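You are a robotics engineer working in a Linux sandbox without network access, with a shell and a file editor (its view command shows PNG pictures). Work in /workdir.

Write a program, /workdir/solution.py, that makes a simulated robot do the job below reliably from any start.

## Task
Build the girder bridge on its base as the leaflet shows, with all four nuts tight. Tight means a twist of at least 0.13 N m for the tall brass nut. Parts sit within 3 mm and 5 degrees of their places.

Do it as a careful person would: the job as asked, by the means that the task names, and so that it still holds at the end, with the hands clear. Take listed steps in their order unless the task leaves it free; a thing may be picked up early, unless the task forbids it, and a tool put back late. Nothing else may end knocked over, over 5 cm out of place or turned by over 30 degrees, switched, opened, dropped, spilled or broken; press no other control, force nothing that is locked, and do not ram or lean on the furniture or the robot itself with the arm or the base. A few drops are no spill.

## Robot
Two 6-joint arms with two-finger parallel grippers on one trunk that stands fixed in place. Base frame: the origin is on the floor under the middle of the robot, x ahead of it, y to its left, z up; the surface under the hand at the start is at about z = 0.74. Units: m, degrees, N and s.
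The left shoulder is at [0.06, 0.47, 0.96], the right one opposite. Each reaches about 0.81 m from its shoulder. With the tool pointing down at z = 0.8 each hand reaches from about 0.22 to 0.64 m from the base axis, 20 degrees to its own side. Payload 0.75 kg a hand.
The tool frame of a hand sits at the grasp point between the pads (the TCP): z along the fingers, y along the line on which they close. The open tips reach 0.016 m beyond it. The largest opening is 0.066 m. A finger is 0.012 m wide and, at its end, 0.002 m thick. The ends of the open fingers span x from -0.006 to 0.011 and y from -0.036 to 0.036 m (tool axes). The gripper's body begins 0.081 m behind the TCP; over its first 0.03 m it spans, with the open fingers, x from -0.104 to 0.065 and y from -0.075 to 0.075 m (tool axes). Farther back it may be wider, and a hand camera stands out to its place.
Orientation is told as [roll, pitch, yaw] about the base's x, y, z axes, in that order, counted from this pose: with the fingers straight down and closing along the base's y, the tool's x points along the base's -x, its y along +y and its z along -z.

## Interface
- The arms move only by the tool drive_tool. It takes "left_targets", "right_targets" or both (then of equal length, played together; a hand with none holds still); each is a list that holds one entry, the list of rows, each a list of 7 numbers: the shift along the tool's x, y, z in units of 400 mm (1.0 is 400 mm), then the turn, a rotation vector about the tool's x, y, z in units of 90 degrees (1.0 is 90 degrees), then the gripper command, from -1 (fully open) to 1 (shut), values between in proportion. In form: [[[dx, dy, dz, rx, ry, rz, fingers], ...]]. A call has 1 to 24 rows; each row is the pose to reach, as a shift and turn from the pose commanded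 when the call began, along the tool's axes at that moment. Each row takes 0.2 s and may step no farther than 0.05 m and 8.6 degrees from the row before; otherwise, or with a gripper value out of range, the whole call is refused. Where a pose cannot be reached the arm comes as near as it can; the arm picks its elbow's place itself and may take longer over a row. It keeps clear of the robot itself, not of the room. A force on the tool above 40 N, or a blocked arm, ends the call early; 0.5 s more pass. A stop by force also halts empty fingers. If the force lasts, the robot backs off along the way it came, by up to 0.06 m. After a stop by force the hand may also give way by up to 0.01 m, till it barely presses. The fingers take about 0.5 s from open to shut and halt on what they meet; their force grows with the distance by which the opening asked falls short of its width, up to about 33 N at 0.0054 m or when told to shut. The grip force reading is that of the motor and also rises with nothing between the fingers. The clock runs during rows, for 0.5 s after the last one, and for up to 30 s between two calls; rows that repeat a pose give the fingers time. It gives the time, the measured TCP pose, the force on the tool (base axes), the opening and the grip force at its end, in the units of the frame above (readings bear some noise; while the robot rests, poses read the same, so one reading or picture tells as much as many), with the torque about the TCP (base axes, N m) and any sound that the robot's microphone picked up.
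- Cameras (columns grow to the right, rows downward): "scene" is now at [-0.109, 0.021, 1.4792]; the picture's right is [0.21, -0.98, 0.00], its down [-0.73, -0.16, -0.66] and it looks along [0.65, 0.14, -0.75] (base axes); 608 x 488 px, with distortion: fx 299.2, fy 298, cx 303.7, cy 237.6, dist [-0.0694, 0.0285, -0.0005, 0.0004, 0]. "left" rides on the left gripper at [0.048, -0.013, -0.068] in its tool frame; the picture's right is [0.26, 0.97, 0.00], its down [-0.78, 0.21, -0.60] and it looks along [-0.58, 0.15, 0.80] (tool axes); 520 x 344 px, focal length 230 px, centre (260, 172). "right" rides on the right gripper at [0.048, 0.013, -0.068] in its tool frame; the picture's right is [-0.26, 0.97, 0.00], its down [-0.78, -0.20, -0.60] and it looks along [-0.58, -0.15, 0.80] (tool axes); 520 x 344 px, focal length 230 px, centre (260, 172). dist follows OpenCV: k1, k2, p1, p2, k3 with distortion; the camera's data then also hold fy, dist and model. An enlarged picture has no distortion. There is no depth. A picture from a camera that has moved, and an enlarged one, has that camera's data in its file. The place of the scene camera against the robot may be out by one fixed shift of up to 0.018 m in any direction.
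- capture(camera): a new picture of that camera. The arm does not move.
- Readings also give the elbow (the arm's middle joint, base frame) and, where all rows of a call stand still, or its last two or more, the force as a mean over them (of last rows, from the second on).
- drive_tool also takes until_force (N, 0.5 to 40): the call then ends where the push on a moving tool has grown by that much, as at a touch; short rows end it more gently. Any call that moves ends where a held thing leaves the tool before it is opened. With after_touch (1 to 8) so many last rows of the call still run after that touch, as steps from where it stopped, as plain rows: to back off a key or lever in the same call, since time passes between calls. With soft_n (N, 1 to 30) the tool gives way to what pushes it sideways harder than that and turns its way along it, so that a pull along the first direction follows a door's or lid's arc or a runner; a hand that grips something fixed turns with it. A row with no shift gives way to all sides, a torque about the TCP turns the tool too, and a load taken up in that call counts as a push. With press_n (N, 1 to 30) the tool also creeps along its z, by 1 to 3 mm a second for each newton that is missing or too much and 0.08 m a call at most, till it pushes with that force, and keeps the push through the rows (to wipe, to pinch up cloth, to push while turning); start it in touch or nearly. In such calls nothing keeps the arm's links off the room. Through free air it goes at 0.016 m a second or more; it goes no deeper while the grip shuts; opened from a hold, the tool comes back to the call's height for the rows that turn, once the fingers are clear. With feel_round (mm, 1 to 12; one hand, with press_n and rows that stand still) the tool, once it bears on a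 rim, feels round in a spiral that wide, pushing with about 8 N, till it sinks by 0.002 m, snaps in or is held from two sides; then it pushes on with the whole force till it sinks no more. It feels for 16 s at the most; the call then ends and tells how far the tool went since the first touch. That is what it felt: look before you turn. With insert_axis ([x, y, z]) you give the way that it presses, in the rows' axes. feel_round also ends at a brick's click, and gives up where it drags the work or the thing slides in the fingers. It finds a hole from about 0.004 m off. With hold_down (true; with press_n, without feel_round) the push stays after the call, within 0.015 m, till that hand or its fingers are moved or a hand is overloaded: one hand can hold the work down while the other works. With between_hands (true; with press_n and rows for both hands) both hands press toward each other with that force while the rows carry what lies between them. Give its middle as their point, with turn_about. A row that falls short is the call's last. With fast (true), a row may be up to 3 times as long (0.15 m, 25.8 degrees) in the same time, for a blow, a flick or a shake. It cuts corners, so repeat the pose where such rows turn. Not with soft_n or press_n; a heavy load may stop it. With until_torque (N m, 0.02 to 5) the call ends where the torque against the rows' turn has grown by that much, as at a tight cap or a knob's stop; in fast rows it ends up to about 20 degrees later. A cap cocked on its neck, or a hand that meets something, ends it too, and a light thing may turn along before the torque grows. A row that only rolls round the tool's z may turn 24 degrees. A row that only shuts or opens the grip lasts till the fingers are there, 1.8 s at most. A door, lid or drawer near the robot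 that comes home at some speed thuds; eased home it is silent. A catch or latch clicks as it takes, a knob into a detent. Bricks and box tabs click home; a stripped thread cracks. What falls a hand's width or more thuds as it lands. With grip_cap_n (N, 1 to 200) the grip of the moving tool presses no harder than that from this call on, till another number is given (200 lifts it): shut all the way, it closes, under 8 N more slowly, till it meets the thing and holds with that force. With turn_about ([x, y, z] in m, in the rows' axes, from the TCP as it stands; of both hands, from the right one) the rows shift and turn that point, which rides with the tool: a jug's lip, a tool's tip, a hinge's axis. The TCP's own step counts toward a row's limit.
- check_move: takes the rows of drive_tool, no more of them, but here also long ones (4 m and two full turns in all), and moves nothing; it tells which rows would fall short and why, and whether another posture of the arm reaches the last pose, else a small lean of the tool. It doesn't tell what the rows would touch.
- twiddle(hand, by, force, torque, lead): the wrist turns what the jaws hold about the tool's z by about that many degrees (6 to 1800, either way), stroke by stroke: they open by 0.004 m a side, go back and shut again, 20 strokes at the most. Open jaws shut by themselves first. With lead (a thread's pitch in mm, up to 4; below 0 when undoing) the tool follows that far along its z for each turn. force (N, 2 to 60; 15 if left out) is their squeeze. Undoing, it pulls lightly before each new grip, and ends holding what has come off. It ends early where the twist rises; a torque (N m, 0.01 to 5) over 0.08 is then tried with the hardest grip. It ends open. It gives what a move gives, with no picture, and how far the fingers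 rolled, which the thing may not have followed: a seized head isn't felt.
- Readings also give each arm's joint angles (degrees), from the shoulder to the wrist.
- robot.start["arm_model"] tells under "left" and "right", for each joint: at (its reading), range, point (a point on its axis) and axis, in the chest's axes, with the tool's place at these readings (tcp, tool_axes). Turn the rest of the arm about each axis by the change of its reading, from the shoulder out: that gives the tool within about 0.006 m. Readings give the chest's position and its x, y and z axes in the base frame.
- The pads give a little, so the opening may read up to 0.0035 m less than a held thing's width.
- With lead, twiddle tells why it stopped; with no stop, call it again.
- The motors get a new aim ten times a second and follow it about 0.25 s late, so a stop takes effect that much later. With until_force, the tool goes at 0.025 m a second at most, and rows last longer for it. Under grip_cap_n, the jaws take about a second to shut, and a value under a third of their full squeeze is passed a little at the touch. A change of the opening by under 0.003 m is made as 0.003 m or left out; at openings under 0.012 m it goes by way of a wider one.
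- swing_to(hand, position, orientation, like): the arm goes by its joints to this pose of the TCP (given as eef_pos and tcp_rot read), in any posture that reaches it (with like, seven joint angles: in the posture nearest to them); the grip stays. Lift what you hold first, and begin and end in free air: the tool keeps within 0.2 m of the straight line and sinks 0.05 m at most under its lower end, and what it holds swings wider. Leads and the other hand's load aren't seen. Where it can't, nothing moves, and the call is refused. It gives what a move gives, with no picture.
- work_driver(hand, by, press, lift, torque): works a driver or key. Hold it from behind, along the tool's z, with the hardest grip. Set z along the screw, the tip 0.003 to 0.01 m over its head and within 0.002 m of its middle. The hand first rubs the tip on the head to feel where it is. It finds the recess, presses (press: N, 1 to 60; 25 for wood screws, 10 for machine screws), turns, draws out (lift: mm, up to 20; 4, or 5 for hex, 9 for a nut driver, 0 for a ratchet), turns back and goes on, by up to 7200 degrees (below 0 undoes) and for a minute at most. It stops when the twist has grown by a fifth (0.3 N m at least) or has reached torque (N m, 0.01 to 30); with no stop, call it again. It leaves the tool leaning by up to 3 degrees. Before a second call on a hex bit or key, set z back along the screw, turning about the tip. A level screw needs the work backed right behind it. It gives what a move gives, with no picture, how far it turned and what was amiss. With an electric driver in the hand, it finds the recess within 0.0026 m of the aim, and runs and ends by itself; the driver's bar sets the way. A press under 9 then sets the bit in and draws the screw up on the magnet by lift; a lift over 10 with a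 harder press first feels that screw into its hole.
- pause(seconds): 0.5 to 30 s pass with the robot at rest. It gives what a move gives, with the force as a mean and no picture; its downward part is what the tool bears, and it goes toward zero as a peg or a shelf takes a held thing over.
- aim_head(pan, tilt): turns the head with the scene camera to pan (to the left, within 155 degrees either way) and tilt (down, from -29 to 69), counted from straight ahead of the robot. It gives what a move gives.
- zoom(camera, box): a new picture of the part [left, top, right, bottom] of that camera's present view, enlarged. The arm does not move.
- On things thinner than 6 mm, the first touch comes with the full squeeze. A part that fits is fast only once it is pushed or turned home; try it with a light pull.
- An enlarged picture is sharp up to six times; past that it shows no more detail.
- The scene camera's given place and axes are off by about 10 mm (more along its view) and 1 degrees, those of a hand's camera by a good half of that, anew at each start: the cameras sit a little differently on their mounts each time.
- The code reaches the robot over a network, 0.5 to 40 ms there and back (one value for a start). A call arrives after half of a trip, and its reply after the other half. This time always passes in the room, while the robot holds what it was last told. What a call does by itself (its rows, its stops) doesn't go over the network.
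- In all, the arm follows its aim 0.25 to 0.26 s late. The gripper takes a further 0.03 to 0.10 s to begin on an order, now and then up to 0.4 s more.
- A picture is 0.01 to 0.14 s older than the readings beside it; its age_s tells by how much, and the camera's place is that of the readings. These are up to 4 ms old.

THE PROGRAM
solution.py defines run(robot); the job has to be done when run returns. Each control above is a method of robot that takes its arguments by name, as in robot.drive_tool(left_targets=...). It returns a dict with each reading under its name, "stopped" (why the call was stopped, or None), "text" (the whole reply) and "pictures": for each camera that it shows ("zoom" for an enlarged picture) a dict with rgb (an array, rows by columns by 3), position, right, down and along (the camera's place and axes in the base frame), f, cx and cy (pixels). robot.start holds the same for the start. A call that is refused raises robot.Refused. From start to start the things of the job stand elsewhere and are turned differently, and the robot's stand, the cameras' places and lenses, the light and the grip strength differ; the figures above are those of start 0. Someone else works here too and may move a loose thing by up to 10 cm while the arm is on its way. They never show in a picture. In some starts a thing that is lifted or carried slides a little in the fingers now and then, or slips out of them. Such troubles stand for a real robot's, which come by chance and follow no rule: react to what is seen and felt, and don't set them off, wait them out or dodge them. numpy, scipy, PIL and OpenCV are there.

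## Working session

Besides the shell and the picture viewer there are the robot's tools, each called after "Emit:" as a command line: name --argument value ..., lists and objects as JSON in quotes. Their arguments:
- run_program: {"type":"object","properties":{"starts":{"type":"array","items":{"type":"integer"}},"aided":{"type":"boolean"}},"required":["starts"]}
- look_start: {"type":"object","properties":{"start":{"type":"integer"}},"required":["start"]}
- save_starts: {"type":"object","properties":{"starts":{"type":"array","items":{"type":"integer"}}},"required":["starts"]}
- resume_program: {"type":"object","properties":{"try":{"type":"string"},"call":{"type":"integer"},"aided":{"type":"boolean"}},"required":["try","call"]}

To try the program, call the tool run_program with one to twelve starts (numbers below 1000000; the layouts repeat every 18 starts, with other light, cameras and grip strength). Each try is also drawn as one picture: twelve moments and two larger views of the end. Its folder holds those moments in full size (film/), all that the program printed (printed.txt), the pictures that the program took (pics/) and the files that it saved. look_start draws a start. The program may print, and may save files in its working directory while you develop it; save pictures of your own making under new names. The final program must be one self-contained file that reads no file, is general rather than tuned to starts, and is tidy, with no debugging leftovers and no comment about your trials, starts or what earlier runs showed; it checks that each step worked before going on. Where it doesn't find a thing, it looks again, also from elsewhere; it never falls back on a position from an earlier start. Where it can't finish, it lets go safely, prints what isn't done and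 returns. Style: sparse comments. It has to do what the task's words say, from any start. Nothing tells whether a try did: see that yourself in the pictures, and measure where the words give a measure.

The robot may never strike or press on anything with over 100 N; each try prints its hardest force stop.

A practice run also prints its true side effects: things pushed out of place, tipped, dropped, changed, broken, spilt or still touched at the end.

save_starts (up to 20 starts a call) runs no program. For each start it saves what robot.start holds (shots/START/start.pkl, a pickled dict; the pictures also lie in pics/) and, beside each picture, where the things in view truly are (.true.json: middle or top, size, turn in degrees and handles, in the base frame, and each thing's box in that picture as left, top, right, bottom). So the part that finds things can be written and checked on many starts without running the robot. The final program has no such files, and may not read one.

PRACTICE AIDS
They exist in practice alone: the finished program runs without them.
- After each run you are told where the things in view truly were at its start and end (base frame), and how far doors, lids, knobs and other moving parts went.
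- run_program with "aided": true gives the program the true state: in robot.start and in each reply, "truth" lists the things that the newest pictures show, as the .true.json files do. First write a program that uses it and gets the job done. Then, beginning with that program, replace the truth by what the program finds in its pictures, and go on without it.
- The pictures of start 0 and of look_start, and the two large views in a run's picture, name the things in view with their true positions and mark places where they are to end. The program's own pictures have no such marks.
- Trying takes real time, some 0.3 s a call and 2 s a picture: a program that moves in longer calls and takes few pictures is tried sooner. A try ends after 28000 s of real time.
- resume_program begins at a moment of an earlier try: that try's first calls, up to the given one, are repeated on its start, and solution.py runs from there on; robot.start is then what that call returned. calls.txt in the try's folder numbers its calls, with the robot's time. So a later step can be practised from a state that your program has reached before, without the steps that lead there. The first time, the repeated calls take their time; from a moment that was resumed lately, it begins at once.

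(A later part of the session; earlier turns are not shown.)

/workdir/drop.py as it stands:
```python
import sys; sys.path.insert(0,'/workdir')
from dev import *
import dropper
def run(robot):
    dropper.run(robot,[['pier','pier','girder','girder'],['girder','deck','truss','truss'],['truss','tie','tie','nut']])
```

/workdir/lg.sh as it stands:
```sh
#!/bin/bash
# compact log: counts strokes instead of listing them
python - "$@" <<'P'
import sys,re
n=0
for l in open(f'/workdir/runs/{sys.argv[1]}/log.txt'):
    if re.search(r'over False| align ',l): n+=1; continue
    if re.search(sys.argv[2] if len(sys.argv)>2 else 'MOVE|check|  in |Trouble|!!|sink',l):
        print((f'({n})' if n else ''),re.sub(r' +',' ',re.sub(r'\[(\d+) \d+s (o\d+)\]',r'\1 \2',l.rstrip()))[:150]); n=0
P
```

Emit:
run_program --starts '[36,37,38,39,40,41,42,43,44,45,46,47]'

```text
start 36: the program ran to its end; ended at 266 s after 241 calls; force stops 0; side effects: none; picture: runs/041_start36/film.png
truly, at the start (base frame, m): bridge base middle [0.528, -0.025, 0.798], turned -90.0 degrees; cream pier middle [0.651, 0.213, 0.758], turned 172.0 degrees; cream pier middle [0.695, 0.276, 0.758], turned -94.0 degrees; cream pier middle [0.559, 0.312, 0.758], turned -140.0 degrees; cream pier middle [0.624, 0.13, 0.758], turned 175.0 degrees; green cross girder middle [0.527, 0.168, 0.75], turned 3.0 degrees; green cross girder middle [0.368, 0.154, 0.75], turned -14.0 degrees; blue bridge deck middle [0.413, -0.025, 0.746], turned -90.0 degrees; red side truss middle [0.352, -0.072, 0.77], turned 83.0 degrees; red side truss middle [0.284, 0.038, 0.77], turned 91.0 degrees; yellow top tie middle [0.3, 0.303, 0.746], turned -102.0 degrees; yellow top tie middle [0.406, 0.326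, 0.746], turned -105.0 degrees; yellow top tie middle [0.744, 0.364, 0.746], turned 18.0 degrees; yellow top tie middle [0.351, 0.269, 0.746], turned -88.0 degrees; tall brass nut middle [0.476, -0.239, 0.745], turned 135.0 degrees; tall brass nut middle [0.542, -0.232, 0.745], turned -141.0 degrees
truly, at the end (base frame, m): 
Setback: the pier has slipped out of the fingers.
Setback: the pier has slipped out of the fingers.
Setback: the pier is not to be seen in its place.
Setback: the pier is not to be seen in its place.
Setback: the pier is not to be seen in its place.
Setback: the pier is not to be seen in its place.
Setback: the pier is not to be seen in its place.
gave up

start 37: the program ran to its end; ended at 1029 s after 812 calls; force stops 0; side effects: none; picture: runs/041_start37/film.png
truly, at the start (base frame, m): bridge base middle [0.543, -0.115, 0.798], turned -85.0 degrees; cream pier middle [0.573, 0.189, 0.758], turned -136.0 degrees; cream pier middle [0.627, 0.18, 0.758], turned -126.0 degrees; cream pier middle [0.63, 0.082, 0.758], turned -1.0 degrees; cream pier middle [0.665, 0.285, 0.758], turned 13.0 degrees; green cross girder middle [0.553, 0.096, 0.75], turned -144.0 degrees; green cross girder middle [0.397, 0.104, 0.75], turned 5.0 degrees; blue bridge deck middle [0.418, -0.07, 0.746], turned -88.0 degrees; red side truss middle [0.338, -0.086, 0.77], turned -90.0 degrees; red side truss middle [0.292, -0.135, 0.77], turned -92.0 degrees; yellow top tie middle [0.384, 0.287, 0.746], turned -43.0 degrees; yellow top tie middle [0.476, 0.195, 0.746], turned 152.0 degrees; yellow top tie middle [0.277, 0.286, 0.746], turned 102.0 degrees; yellow top tie middle [0.507, 0.293, 0.746], turned 44.0 degrees; tall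 brass nut middle [0.506, -0.341, 0.745], turned -105.0 degrees; tall brass nut middle [0.65, -0.357, 0.745], turned -58.0 degrees
truly, at the end (base frame, m): bridge base middle [0.425, -0.036, 0.798], turned -85.0 degrees; cream pier middle [0.397, -0.141, 0.774], turned -178.0 degrees; cream pier middle [0.473, -0.134, 0.774], turned -2.0 degrees; cream pier middle [0.379, 0.062, 0.774], turned -22.0 degrees; green cross girder middle [0.434, -0.137, 0.792], turned -175.0 degrees; green cross girder middle [0.416, 0.066, 0.792], turned 5.0 degrees; blue bridge deck middle [0.424, -0.035, 0.799], turned -85.0 degrees; red side truss middle [0.463, -0.032, 0.824], turned -85.0 degrees; red side truss middle [0.388, -0.039, 0.824], turned -85.0 degrees; yellow top tie middle [0.384, 0.287, 0.746], turned -43.0 degrees; yellow top tie middle [0.476, 0.195, 0.746], turned 152.0 degrees; yellow top tie middle [0.277, 0.286, 0.746], turned 102.0 degrees; yellow top tie middle [0.507, 0.293, 0.746], turned 44.0 degrees; tall brass nut middle [0.506, -0.341, 0.745], turned -105.0 degrees; tall brass nut middle [0.65, -0.357, 0.745], turned -58.0 degrees; tall brass nut middle [0.599, -0.335, 0.745], turned 54.0 degrees
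Setback: the pier is not where it was.
Setback: the girder has slipped out of the fingers.
Setback: the deck has slipped out of the fingers.
Setback: the truss has slipped out of the fingers.
Setback: the truss has slipped out of the fingers.
all recovered

start 38: the program ran to its end; ended at 1444 s after 999 calls; force stops 0; side effects: none; picture: runs/041_start38/film.png
truly, at the start (base frame, m): bridge base middle [0.53, 0.003, 0.798], turned -86.0 degrees; cream pier middle [0.507, 0.34, 0.758], turned 27.0 degrees; cream pier middle [0.712, 0.279, 0.758], turned -150.0 degrees; cream pier middle [0.555, 0.358, 0.758], turned 76.0 degrees; cream pier middle [0.616, 0.174, 0.758], turned -89.0 degrees; green cross girder middle [0.543, 0.25, 0.75], turned 169.0 degrees; green cross girder middle [0.314, 0.324, 0.75], turned 79.0 degrees; blue bridge deck middle [0.413, 0.025, 0.746], turned -90.0 degrees; red side truss middle [0.35, -0.029, 0.77], turned -91.0 degrees; red side truss middle [0.294, -0.033, 0.77], turned 77.0 degrees; yellow top tie middle [0.722, 0.353, 0.746], turned -152.0 degrees; yellow top tie middle [0.392, 0.217, 0.746], turned -120.0 degrees; yellow top tie middle [0.374, 0.376, 0.746], turned 82.0 degrees; yellow top tie middle [0.439, 0.338, 0.746], turned -82.0 degrees; tall brass nut middle [0.613, -0.219, 0.745], turned 134.0 degrees; tall brass nut middle [0.589, -0.176, 0.745], turned -55.0 degrees
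truly, at the end (base frame, m): bridge base middle [0.399, 0.06, 0.798], turned -97.0 degrees; cream pier middle [0.349, -0.036, 0.774], turned -178.0 degrees; cream pier middle [0.374, 0.165, 0.774], turned 35.0 degrees; green cross girder middle [0.411, 0.162, 0.792], turned 173.0 degrees; green cross girder middle [0.386, -0.04, 0.792], turned -7.0 degrees; blue bridge deck middle [0.398, 0.061, 0.799], turned -97.0 degrees; red side truss middle [0.437, 0.056, 0.824], turned -97.0 degrees; red side truss middle [0.361, 0.065, 0.824], turned 83.0 degrees; yellow top tie middle [0.479, -0.018, 0.748], turned -167.0 degrees; yellow top tie middle [0.395, 0.027, 0.851], turned -7.0 degrees; yellow top tie middle [0.403, 0.094, 0.851], turned 173.0 degrees; yellow top tie middle [0.411, 0.161, 0.851], turned -7.0 degrees; tall brass nut middle [0.427, -0.248, 0.745], turned -177.0 degrees; tall brass nut middle [0.387, -0.129, 0.745], turned 75.0 degrees; cross screwdriver middle [0.413, 0.47, 0.755], turned 0.0 degrees; screw stand middle [0.398, 0.595, 0.745], turned -90.0 degrees
Setback: the truss has slipped out of the fingers.
Setback: the tie has slipped out of the fingers.
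Setback: the tie has slipped out of the fingers.
Setback: the tie is not where it was.
Setback: there is no way to move a tie on.
Setback: there is no way to move a tie on.
Setback: there is no way to move a tie on.
Setback: there is no way to move a tie on.
Setback: there is no way to move a tie on.
gave up

start 39: the program ran to its end; ended at 1115 s after 811 calls; force stops 0; side effects: none; picture: runs/041_start39/film.png
truly, at the start (base frame, m): bridge base middle [0.519, -0.295, 0.798], turned -88.0 degrees; cream pier middle [0.312, 0.099, 0.758], turned -18.0 degrees; cream pier middle [0.515, 0.086, 0.758], turned -169.0 degrees; cream pier middle [0.685, 0.135, 0.758], turned 159.0 degrees; cream pier middle [0.536, -0.043, 0.758], turned -101.0 degrees; green cross girder middle [0.565, -0.099, 0.75], turned -173.0 degrees; green cross girder middle [0.604, 0.057, 0.75], turned -3.0 degrees; blue bridge deck middle [0.413, -0.275, 0.746], turned -90.0 degrees; red side truss middle [0.356, -0.275, 0.77], turned -87.0 degrees; red side truss middle [0.318, -0.253, 0.77], turned -91.0 degrees; yellow top tie middle [0.307, -0.062, 0.746], turned -89.0 degrees; yellow top tie middle [0.41, -0.094, 0.746], turned -159.0 degrees; yellow top tie middle [0.395, 0.098, 0.746], turned -13.0 degrees; yellow top tie middle [0.433, -0.002, 0.746], turned -83.0 degrees; tall brass nut middle [0.6, -0.535, 0.745], turned -149.0 degrees; tall brass nut middle [0.633, -0.364, 0.745], turned 18.0 degrees
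truly, at the end (base frame, m): bridge base middle [0.518, -0.295, 0.798], turned -88.0 degrees; cream pier middle [0.485, -0.398, 0.774], turned -83.0 degrees; cream pier middle [0.56, -0.395, 0.774], turned -128.0 degrees; cream pier middle [0.476, -0.195, 0.774], turned 144.0 degrees; cream pier middle [0.552, -0.192, 0.774], turned -141.0 degrees; green cross girder middle [0.514, -0.193, 0.792], turned -178.0 degrees; green cross girder middle [0.523, -0.396, 0.792], turned -178.0 degrees; blue bridge deck middle [0.406, -0.246, 0.746], turned -90.0 degrees; red side truss middle [0.356, -0.275, 0.77], turned -87.0 degrees; red side truss middle [0.318, -0.253, 0.77], turned -91.0 degrees; yellow top tie middle [0.307, -0.062, 0.746], turned -89.0 degrees; yellow top tie middle [0.41, -0.094, 0.746], turned -159.0 degrees; yellow top tie middle [0.395, 0.098, 0.746], turned -13.0 degrees; yellow top tie middle [0.433, -0.002, 0.746], turned -83.0 degrees; tall brass nut middle [0.633, -0.364, 0.745], turned 18.0 degrees; tall brass nut middle [0.656, -0.228, 0.745], turned -15.0 degrees
Setback: cannot access local variable 'hazard' where it is not associated with a value.
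Setback: the pier has slipped out of the fingers.
Setback: the pier has slipped out of the fingers.
Setback: the girder has slipped out of the fingers.
Setback: the girder has slipped out of the fingers.
Setback: the girder is not where it was.
all recovered

start 40: the program ran to its end; ended at 1274 s after 893 calls; force stops 0; side effects: bridge truss0 is still touched; bridge girder1 was dropped, not set down; bridge truss0 was dropped, not set down; bridge deck was dropped, not set down; bridge truss1 was dropped, not set down; picture: runs/041_start40/film.png
truly, at the start (base frame, m): bridge base middle [0.526, -0.084, 0.798], turned -88.0 degrees; cream pier middle [0.442, 0.324, 0.758], turned 146.0 degrees; cream pier middle [0.635, 0.165, 0.758], turned 15.0 degrees; cream pier middle [0.596, 0.115, 0.758], turned -149.0 degrees; cream pier middle [0.595, 0.232, 0.758], turned 56.0 degrees; green cross girder middle [0.314, 0.052, 0.75], turned 165.0 degrees; green cross girder middle [0.356, 0.123, 0.75], turned 10.0 degrees; blue bridge deck middle [0.413, -0.047, 0.746], turned -90.0 degrees; red side truss middle [0.342, -0.122, 0.77], turned -85.0 degrees; red side truss middle [0.281, -0.199, 0.77], turned -92.0 degrees; yellow top tie middle [0.31, 0.28, 0.746], turned 25.0 degrees; yellow top tie middle [0.52, 0.164, 0.746], turned 71.0 degrees; yellow top tie middle [0.406, 0.212, 0.746], turned -84.0 degrees; yellow top tie middle [0.457, 0.214, 0.746], turned -104.0 degrees; tall brass nut middle [0.63, -0.168, 0.745], turned -59.0 degrees; tall brass nut middle [0.632, -0.114, 0.745], turned -174.0 degrees
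truly, at the end (base frame, m): bridge base middle [0.43, -0.039, 0.798], turned -78.0 degrees; cream pier middle [0.414, -0.146, 0.774], turned 49.0 degrees; cream pier middle [0.373, 0.053, 0.774], turned 27.0 degrees; green cross girder middle [0.45, -0.138, 0.792], turned -168.0 degrees; green cross girder middle [0.409, 0.061, 0.792], turned 12.0 degrees; blue bridge deck middle [0.429, -0.039, 0.799], turned -78.0 degrees; red side truss middle [0.546, 0.265, 0.753], turned 37.0 degrees; yellow top tie middle [0.31, 0.28, 0.746], turned 25.0 degrees; yellow top tie middle [0.52, 0.163, 0.746], turned 72.0 degrees; yellow top tie middle [0.406, 0.212, 0.746], turned -84.0 degrees; yellow top tie middle [0.453, 0.214, 0.747], turned -107.0 degrees; tall brass nut middle [0.63, -0.168, 0.745], turned -59.0 degrees; tall brass nut middle [0.632, -0.114, 0.745], turned -174.0 degrees; tall brass nut middle [0.683, -0.287, 0.745], turned -80.0 degrees; tall brass nut middle [0.507, -0.345, 0.745], turned -84.0 degrees; cross screwdriver middle [0.413, 0.37, 0.755], turned 0.0 degrees
Setback: the girder has slipped out of the fingers.
Setback: the girder is not where it was.
Setback: the deck has slipped out of the fingers.
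Setback: the truss has slipped out of the fingers.
Setback: the truss has slipped out of the fingers.
Setback: the truss is not where it was.
Setback: the truss has slipped out of the fingers.
Setback: the fingers shut on 0 mm, which is no truss.
Setback: the truss is not where it was.
Setback: the fingers do not get down round the truss.
gave up

start 41: the program ran to its end; ended at 1849 s after 1298 calls; force stops 0; side effects: none; picture: runs/041_start41/film.png
truly, at the start (base frame, m): bridge base middle [0.528, -0.025, 0.798], turned -90.0 degrees; cream pier middle [0.661, 0.278, 0.758], turned 22.0 degrees; cream pier middle [0.653, -0.042, 0.758], turned -174.0 degrees; cream pier middle [0.285, 0.135, 0.758], turned 174.0 degrees; cream pier middle [0.59, 0.27, 0.758], turned 177.0 degrees; green cross girder middle [0.591, 0.15, 0.75], turned 169.0 degrees; green cross girder middle [0.42, 0.143, 0.75], turned -2.0 degrees; blue bridge deck middle [0.414, -0.036, 0.746], turned -85.0 degrees; red side truss middle [0.348, -0.03, 0.77], turned -88.0 degrees; red side truss middle [0.302, -0.034, 0.77], turned -91.0 degrees; yellow top tie middle [0.326, 0.222, 0.746], turned -36.0 degrees; yellow top tie middle [0.314, 0.335, 0.746], turned -54.0 degrees; yellow top tie middle [0.458, 0.25, 0.746], turned -53.0 degrees; yellow top tie middle [0.669, 0.376, 0.746], turned 38.0 degrees; tall brass nut middle [0.56, -0.221, 0.745], turned -174.0 degrees; tall brass nut middle [0.517, -0.193, 0.745], turned -129.0 degrees
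truly, at the end (base frame, m): bridge base middle [0.398, -0.023, 0.798], turned -94.0 degrees; cream pier middle [0.429, -0.126, 0.774], turned -13.0 degrees; cream pier middle [0.353, -0.121, 0.774], turned 146.0 degrees; cream pier middle [0.368, 0.082, 0.774], turned 153.0 degrees; green cross girder middle [0.392, -0.124, 0.792], turned -4.0 degrees; green cross girder middle [0.406, 0.079, 0.792], turned -4.0 degrees; blue bridge deck middle [0.399, -0.022, 0.799], turned 86.0 degrees; red side truss middle [0.437, -0.025, 0.824], turned 86.0 degrees; red side truss middle [0.361, -0.02, 0.824], turned -94.0 degrees; yellow top tie middle [0.406, 0.079, 0.851], turned -4.0 degrees; yellow top tie middle [0.397, -0.056, 0.851], turned 176.0 degrees; yellow top tie middle [0.401, 0.011, 0.851], turned -4.0 degrees; yellow top tie middle [0.392, -0.124, 0.851], turned -4.0 degrees; tall brass nut middle [0.353, -0.121, 0.857], turned 41.0 degrees; tall brass nut middle [0.368, 0.082, 0.857], turned 118.0 degrees; spanner middle [0.409, -0.236, 0.756], turned -1.0 degrees
Setback: the pier has slipped out of the fingers.
Setback: the truss has slipped out of the fingers.
Setback: the tie has slipped out of the fingers.
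Setback: the rows must be a list of 1 to 24 entries.
Setback: the nut has slipped out of the fingers.
all recovered

start 42: the program ran to its end; ended at 644 s after 537 calls; force stops 0; side effects: none; picture: runs/041_start42/film.png
truly, at the start (base frame, m): bridge base middle [0.528, 0.075, 0.798], turned -90.0 degrees; cream pier middle [0.634, 0.145, 0.758], turned -102.0 degrees; cream pier middle [0.501, 0.333, 0.758], turned 171.0 degrees; cream pier middle [0.634, 0.24, 0.758], turned 43.0 degrees; cream pier middle [0.58, 0.259, 0.758], turned 35.0 degrees; green cross girder middle [0.384, 0.251, 0.75], turned -5.0 degrees; green cross girder middle [0.722, 0.425, 0.75], turned 123.0 degrees; blue bridge deck middle [0.42, 0.079, 0.746], turned -89.0 degrees; red side truss middle [0.34, 0.057, 0.77], turned -90.0 degrees; red side truss middle [0.288, 0.084, 0.77], turned -84.0 degrees; yellow top tie middle [0.413, 0.373, 0.746], turned -103.0 degrees; yellow top tie middle [0.32, 0.347, 0.746], turned -114.0 degrees; yellow top tie middle [0.599, 0.344, 0.746], turned -62.0 degrees; yellow top tie middle [0.396, 0.459, 0.746], turned 4.0 degrees; tall brass nut middle [0.585, -0.205, 0.745], turned -128.0 degrees; tall brass nut middle [0.569, -0.123, 0.745], turned -180.0 degrees
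truly, at the end (base frame, m): bridge base middle [0.527, 0.075, 0.798], turned -90.0 degrees; cream pier middle [0.565, -0.026, 0.774], turned -93.0 degrees; cream pier middle [0.565, 0.177, 0.774], turned 137.0 degrees; cream pier middle [0.489, -0.026, 0.774], turned 43.0 degrees; green cross girder middle [0.527, 0.177, 0.792], turned -1.0 degrees; green cross girder middle [0.527, -0.026, 0.792], turned 180.0 degrees; blue bridge deck middle [0.42, 0.079, 0.746], turned -89.0 degrees; red side truss middle [0.34, 0.057, 0.77], turned -90.0 degrees; red side truss middle [0.288, 0.084, 0.77], turned -84.0 degrees; yellow top tie middle [0.32, 0.347, 0.746], turned -114.0 degrees; yellow top tie middle [0.599, 0.344, 0.746], turned -62.0 degrees; yellow top tie middle [0.396, 0.459, 0.746], turned 4.0 degrees; tall brass nut middle [0.585, -0.205, 0.745], turned -128.0 degrees; tall brass nut middle [0.569, -0.123, 0.745], turned -180.0 degrees; tall brass nut middle [0.505, -0.163, 0.745], turned -89.0 degrees; tall brass nut middle [0.496, -0.097, 0.745], turned -135.0 degrees
Setback: the pier has slipped out of the fingers.
Setback: the pier has slipped out of the fingers.
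Setback: the girder has slipped out of the fingers.
Setback: the girder does not sit right.
Setback: the girder has slipped out of the fingers.
all recovered

start 43: the program ran to its end; ended at 1228 s after 944 calls; force stops 0; side effects: none; picture: runs/041_start43/film.png
truly, at the start (base frame, m): bridge base middle [0.565, -0.08, 0.798], turned -90.0 degrees; cream pier middle [0.664, -0.044, 0.758], turned 57.0 degrees; cream pier middle [0.355, 0.037, 0.758], turned -165.0 degrees; cream pier middle [0.668, 0.219, 0.758], turned -24.0 degrees; cream pier middle [0.598, 0.269, 0.758], turned 62.0 degrees; green cross girder middle [0.569, 0.123, 0.75], turned -127.0 degrees; green cross girder middle [0.706, 0.313, 0.75], turned -91.0 degrees; blue bridge deck middle [0.453, -0.175, 0.746], turned -92.0 degrees; red side truss middle [0.387, -0.148, 0.77], turned -88.0 degrees; red side truss middle [0.334, -0.117, 0.77], turned -85.0 degrees; yellow top tie middle [0.34, 0.151, 0.746], turned 97.0 degrees; yellow top tie middle [0.472, 0.22, 0.746], turned -77.0 degrees; yellow top tie middle [0.387, 0.259, 0.746], turned 158.0 degrees; yellow top tie middle [0.438, 0.025, 0.746], turned 19.0 degrees; tall brass nut middle [0.654, -0.101, 0.745], turned -144.0 degrees; tall brass nut middle [0.594, -0.25, 0.745], turned 69.0 degrees
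truly, at the end (base frame, m): bridge base middle [0.421, -0.046, 0.798], turned -80.0 degrees; cream pier middle [0.476, -0.14, 0.774], turned 135.0 degrees; cream pier middle [0.401, -0.153, 0.774], turned -175.0 degrees; cream pier middle [0.366, 0.047, 0.774], turned -36.0 degrees; cream pier middle [0.441, 0.06, 0.774], turned -55.0 degrees; green cross girder middle [0.438, -0.146, 0.792], turned -170.0 degrees; green cross girder middle [0.403, 0.054, 0.792], turned -170.0 degrees; blue bridge deck middle [0.42, -0.046, 0.799], turned 100.0 degrees; red side truss middle [0.458, -0.039, 0.824], turned 100.0 degrees; red side truss middle [0.383, -0.053, 0.824], turned -80.0 degrees; yellow top tie middle [0.34, 0.151, 0.746], turned 97.0 degrees; yellow top tie middle [0.472, 0.22, 0.746], turned -77.0 degrees; yellow top tie middle [0.387, 0.259, 0.746], turned 158.0 degrees; yellow top tie middle [0.443, 0.149, 0.746], turned -24.0 degrees; tall brass nut middle [0.654, -0.101, 0.745], turned -144.0 degrees; tall brass nut middle [0.67, -0.168, 0.745], turned 95.0 degrees
Setback: the girder has slipped out of the fingers.
Setback: the girder is not where it was.
Setback: the deck has slipped out of the fingers.
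Setback: the truss has slipped out of the fingers.
Setback: the truss has slipped out of the fingers.
Setback: the truss has slipped out of the fingers.
Setback: the truss has slipped out of the fingers.
all recovered

start 44: the program ran to its end; ended at 1643 s after 1250 calls; force stops 0; side effects: none; picture: runs/041_start44/film.png
truly, at the start (base frame, m): bridge base middle [0.528, -0.025, 0.798], turned -90.0 degrees; cream pier middle [0.656, 0.227, 0.758], turned 11.0 degrees; cream pier middle [0.686, 0.291, 0.758], turned 19.0 degrees; cream pier middle [0.371, 0.26, 0.758], turned 129.0 degrees; cream pier middle [0.615, 0.053, 0.758], turned 88.0 degrees; green cross girder middle [0.568, 0.17, 0.75], turned 142.0 degrees; green cross girder middle [0.391, 0.189, 0.75], turned 8.0 degrees; blue bridge deck middle [0.426, -0.024, 0.746], turned -90.0 degrees; red side truss middle [0.346, 0.009, 0.77], turned -86.0 degrees; red side truss middle [0.282, 0.006, 0.77], turned -92.0 degrees; yellow top tie middle [0.296, 0.258, 0.746], turned -102.0 degrees; yellow top tie middle [0.391, 0.328, 0.746], turned 147.0 degrees; yellow top tie middle [0.617, 0.316, 0.746], turned -134.0 degrees; yellow top tie middle [0.502, 0.28, 0.746], turned 158.0 degrees; tall brass nut middle [0.516, -0.268, 0.745], turned 167.0 degrees; tall brass nut middle [0.578, -0.254, 0.745], turned -109.0 degrees
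truly, at the end (base frame, m): bridge base middle [0.434, -0.013, 0.798], turned -89.0 degrees; cream pier middle [0.47, 0.09, 0.774], turned -61.0 degrees; cream pier middle [0.399, -0.115, 0.774], turned -27.0 degrees; cream pier middle [0.394, 0.088, 0.774], turned 117.0 degrees; cream pier middle [0.475, -0.113, 0.774], turned 156.0 degrees; green cross girder middle [0.432, 0.089, 0.792], turned -179.0 degrees; green cross girder middle [0.437, -0.114, 0.792], turned 1.0 degrees; blue bridge deck middle [0.435, -0.012, 0.799], turned -89.0 degrees; red side truss middle [0.396, -0.013, 0.824], turned -89.0 degrees; red side truss middle [0.473, -0.012, 0.824], turned -89.0 degrees; yellow top tie middle [0.435, -0.046, 0.851], turned -179.0 degrees; yellow top tie middle [0.437, -0.114, 0.851], turned 1.0 degrees; yellow top tie middle [0.434, 0.021, 0.851], turned -179.0 degrees; yellow top tie middle [0.432, 0.089, 0.851], turned -178.0 degrees; tall brass nut middle [0.399, -0.115, 0.857], turned 36.0 degrees; tall brass nut middle [0.475, -0.113, 0.857], turned 91.0 degrees
Setback: the truss has slipped out of the fingers.
Setback: the tie has slipped out of the fingers.
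Setback: the tie has slipped out of the fingers.
Setback: the nut has slipped out of the fingers.
all recovered

start 45: the program ran to its end; ended at 546 s after 389 calls; force stops 0; side effects: none; picture: runs/041_start45/film.png
truly, at the start (base frame, m): bridge base middle [0.522, -0.067, 0.798], turned -89.0 degrees; cream pier middle [0.393, 0.206, 0.758], turned -170.0 degrees; cream pier middle [0.626, 0.155, 0.758], turned 146.0 degrees; cream pier middle [0.589, 0.1, 0.758], turned -72.0 degrees; cream pier middle [0.684, 0.343, 0.758], turned 100.0 degrees; green cross girder middle [0.473, 0.283, 0.75], turned -93.0 degrees; green cross girder middle [0.457, 0.109, 0.75], turned 9.0 degrees; blue bridge deck middle [0.413, -0.075, 0.746], turned -90.0 degrees; red side truss middle [0.345, -0.137, 0.77], turned -95.0 degrees; red side truss middle [0.277, -0.078, 0.77], turned -90.0 degrees; yellow top tie middle [0.297, 0.198, 0.746], turned -74.0 degrees; yellow top tie middle [0.479, 0.182, 0.746], turned 173.0 degrees; yellow top tie middle [0.336, 0.298, 0.746], turned 161.0 degrees; yellow top tie middle [0.329, 0.088, 0.746], turned -15.0 degrees; tall brass nut middle [0.575, -0.258, 0.745], turned 62.0 degrees; tall brass nut middle [0.634, -0.075, 0.745], turned -35.0 degrees
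truly, at the end (base frame, m): bridge base middle [0.517, -0.094, 0.798], turned -87.0 degrees; cream pier middle [0.55, 0.01, 0.774], turned -14.0 degrees; cream pier middle [0.484, -0.197, 0.774], turned 22.0 degrees; cream pier middle [0.474, 0.006, 0.774], turned -86.0 degrees; cream pier middle [0.519, 0.097, 0.75], turned -18.0 degrees; green cross girder middle [0.473, 0.283, 0.75], turned -93.0 degrees; green cross girder middle [0.456, 0.11, 0.75], turned 10.0 degrees; blue bridge deck middle [0.413, -0.075, 0.746], turned -90.0 degrees; red side truss middle [0.345, -0.137, 0.77], turned -95.0 degrees; red side truss middle [0.277, -0.078, 0.77], turned -90.0 degrees; yellow top tie middle [0.297, 0.198, 0.746], turned -74.0 degrees; yellow top tie middle [0.479, 0.182, 0.746], turned 173.0 degrees; yellow top tie middle [0.336, 0.298, 0.746], turned 161.0 degrees; yellow top tie middle [0.329, 0.088, 0.746], turned -15.0 degrees; tall brass nut middle [0.623, -0.033, 0.745], turned -114.0 degrees; screw stand middle [0.398, 0.495, 0.745], turned -90.0 degrees
Setback: the pier has slipped out of the fingers.
Setback: the pier has slipped out of the fingers.
Setback: a deck is in the way of the base.
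Setback: a deck is in the way of the base.
Setback: a deck is in the way of the base.
Setback: a deck is in the way of the base.
Setback: a deck is in the way of the base.
Setback: a deck is in the way of the base.
Setback: a deck is in the way of the base.
gave up

start 46: the program ran to its end; ended at 1134 s after 835 calls; force stops 0; side effects: none; picture: runs/041_start46/film.png
truly, at the start (base frame, m): bridge base middle [0.564, 0.068, 0.798], turned -90.0 degrees; cream pier middle [0.475, 0.398, 0.758], turned 22.0 degrees; cream pier middle [0.659, 0.269, 0.758], turned -59.0 degrees; cream pier middle [0.607, 0.345, 0.758], turned 18.0 degrees; cream pier middle [0.431, 0.333, 0.758], turned -2.0 degrees; green cross girder middle [0.77, 0.315, 0.75], turned 149.0 degrees; green cross girder middle [0.434, 0.234, 0.75], turned -163.0 degrees; blue bridge deck middle [0.463, 0.025, 0.746], turned -90.0 degrees; red side truss middle [0.388, -0.029, 0.77], turned -91.0 degrees; red side truss middle [0.321, 0.065, 0.77], turned 81.0 degrees; yellow top tie middle [0.356, 0.315, 0.746], turned -90.0 degrees; yellow top tie middle [0.315, 0.303, 0.746], turned -82.0 degrees; yellow top tie middle [0.373, 0.414, 0.746], turned -16.0 degrees; yellow top tie middle [0.534, 0.311, 0.746], turned -77.0 degrees; tall brass nut middle [0.643, -0.098, 0.745], turned -61.0 degrees; tall brass nut middle [0.585, -0.221, 0.745], turned 164.0 degrees
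truly, at the end (base frame, m): bridge base middle [0.427, 0.027, 0.798], turned -89.0 degrees; cream pier middle [0.389, 0.128, 0.774], turned -9.0 degrees; cream pier middle [0.391, -0.076, 0.774], turned -51.0 degrees; green cross girder middle [0.428, -0.076, 0.792], turned -179.0 degrees; green cross girder middle [0.426, 0.128, 0.792], turned -179.0 degrees; blue bridge deck middle [0.428, 0.026, 0.799], turned -89.0 degrees; red side truss middle [0.389, 0.026, 0.845], turned 91.0 degrees; red side truss middle [0.422, 0.018, 0.813], turned 91.0 degrees; yellow top tie middle [0.357, 0.319, 0.746], turned -90.0 degrees; yellow top tie middle [0.314, 0.303, 0.746], turned -84.0 degrees; yellow top tie middle [0.373, 0.414, 0.746], turned -16.0 degrees; yellow top tie middle [0.534, 0.311, 0.746], turned -77.0 degrees; tall brass nut middle [0.643, -0.098, 0.745], turned -61.0 degrees; spanner middle [0.44, -0.242, 0.756], turned -13.0 degrees; spanner rest middle [0.44, -0.242, 0.747], turned -103.0 degrees; girder bridge leaflet middle [0.825, -0.027, 0.873], turned -81.0 degrees
Setback: the girder has slipped out of the fingers.
Setback: the deck has slipped out of the fingers.
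Setback: the truss has slipped out of the fingers.
Setback: the truss has slipped out of the fingers.
Setback: the fingers shut on 0 mm, which is no truss.
Setback: the fingers shut on 0 mm, which is no truss.
Setback: the fingers shut on 0 mm, which is no truss.
Setback: the truss is not to be seen in the fingers.
Setback: the base is not where it was.
gave up

start 47: the program ran to its end; ended at 370 s after 301 calls; force stops 0; side effects: none; picture: runs/041_start47/film.png
truly, at the start (base frame, m): bridge base middle [0.528, 0.025, 0.798], turned -90.0 degrees; cream pier middle [0.547, 0.415, 0.758], turned -63.0 degrees; cream pier middle [0.619, -0.022, 0.758], turned -162.0 degrees; cream pier middle [0.356, 0.149, 0.758], turned -158.0 degrees; cream pier middle [0.575, 0.291, 0.758], turned 51.0 degrees; green cross girder middle [0.541, 0.213, 0.75], turned 6.0 degrees; green cross girder middle [0.407, 0.251, 0.75], turned 174.0 degrees; blue bridge deck middle [0.425, 0.014, 0.746], turned -90.0 degrees; red side truss middle [0.353, -0.029, 0.77], turned -89.0 degrees; red side truss middle [0.277, -0.054, 0.77], turned -88.0 degrees; yellow top tie middle [0.314, 0.347, 0.746], turned 2.0 degrees; yellow top tie middle [0.453, 0.402, 0.746], turned 166.0 degrees; yellow top tie middle [0.329, 0.301, 0.746], turned -178.0 degrees; yellow top tie middle [0.583, 0.355, 0.746], turned -25.0 degrees; tall brass nut middle [0.592, -0.162, 0.745], turned 64.0 degrees; tall brass nut middle [0.641, -0.212, 0.745], turned 133.0 degrees
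truly, at the end (base frame, m): bridge base middle [0.528, 0.025, 0.798], turned -90.0 degrees; cream pier middle [0.489, 0.127, 0.774], turned -96.0 degrees; cream pier middle [0.619, -0.022, 0.758], turned -162.0 degrees; cream pier middle [0.566, -0.076, 0.774], turned -135.0 degrees; cream pier middle [0.565, 0.127, 0.774], turned 30.0 degrees; green cross girder middle [0.541, 0.213, 0.75], turned 6.0 degrees; green cross girder middle [0.407, 0.251, 0.75], turned 174.0 degrees; blue bridge deck middle [0.425, 0.014, 0.746], turned -90.0 degrees; red side truss middle [0.353, -0.029, 0.77], turned -89.0 degrees; red side truss middle [0.277, -0.054, 0.77], turned -88.0 degrees; yellow top tie middle [0.314, 0.347, 0.746], turned 2.0 degrees; yellow top tie middle [0.453, 0.402, 0.746], turned 166.0 degrees; yellow top tie middle [0.329, 0.301, 0.746], turned -178.0 degrees; yellow top tie middle [0.583, 0.355, 0.746], turned -25.0 degrees; tall brass nut middle [0.619, 0.123, 0.745], turned 27.0 degrees; cross screwdriver middle [0.413, 0.47, 0.755], turned 0.0 degrees
Setback: a deck is in the way of the base.
Setback: a deck is in the way of the base.
Setback: a deck is in the way of the base.
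Setback: a deck is in the way of the base.
Setback: a deck is in the way of the base.
Setback: a deck is in the way of the base.
Setback: a deck is in the way of the base.
gave up
```

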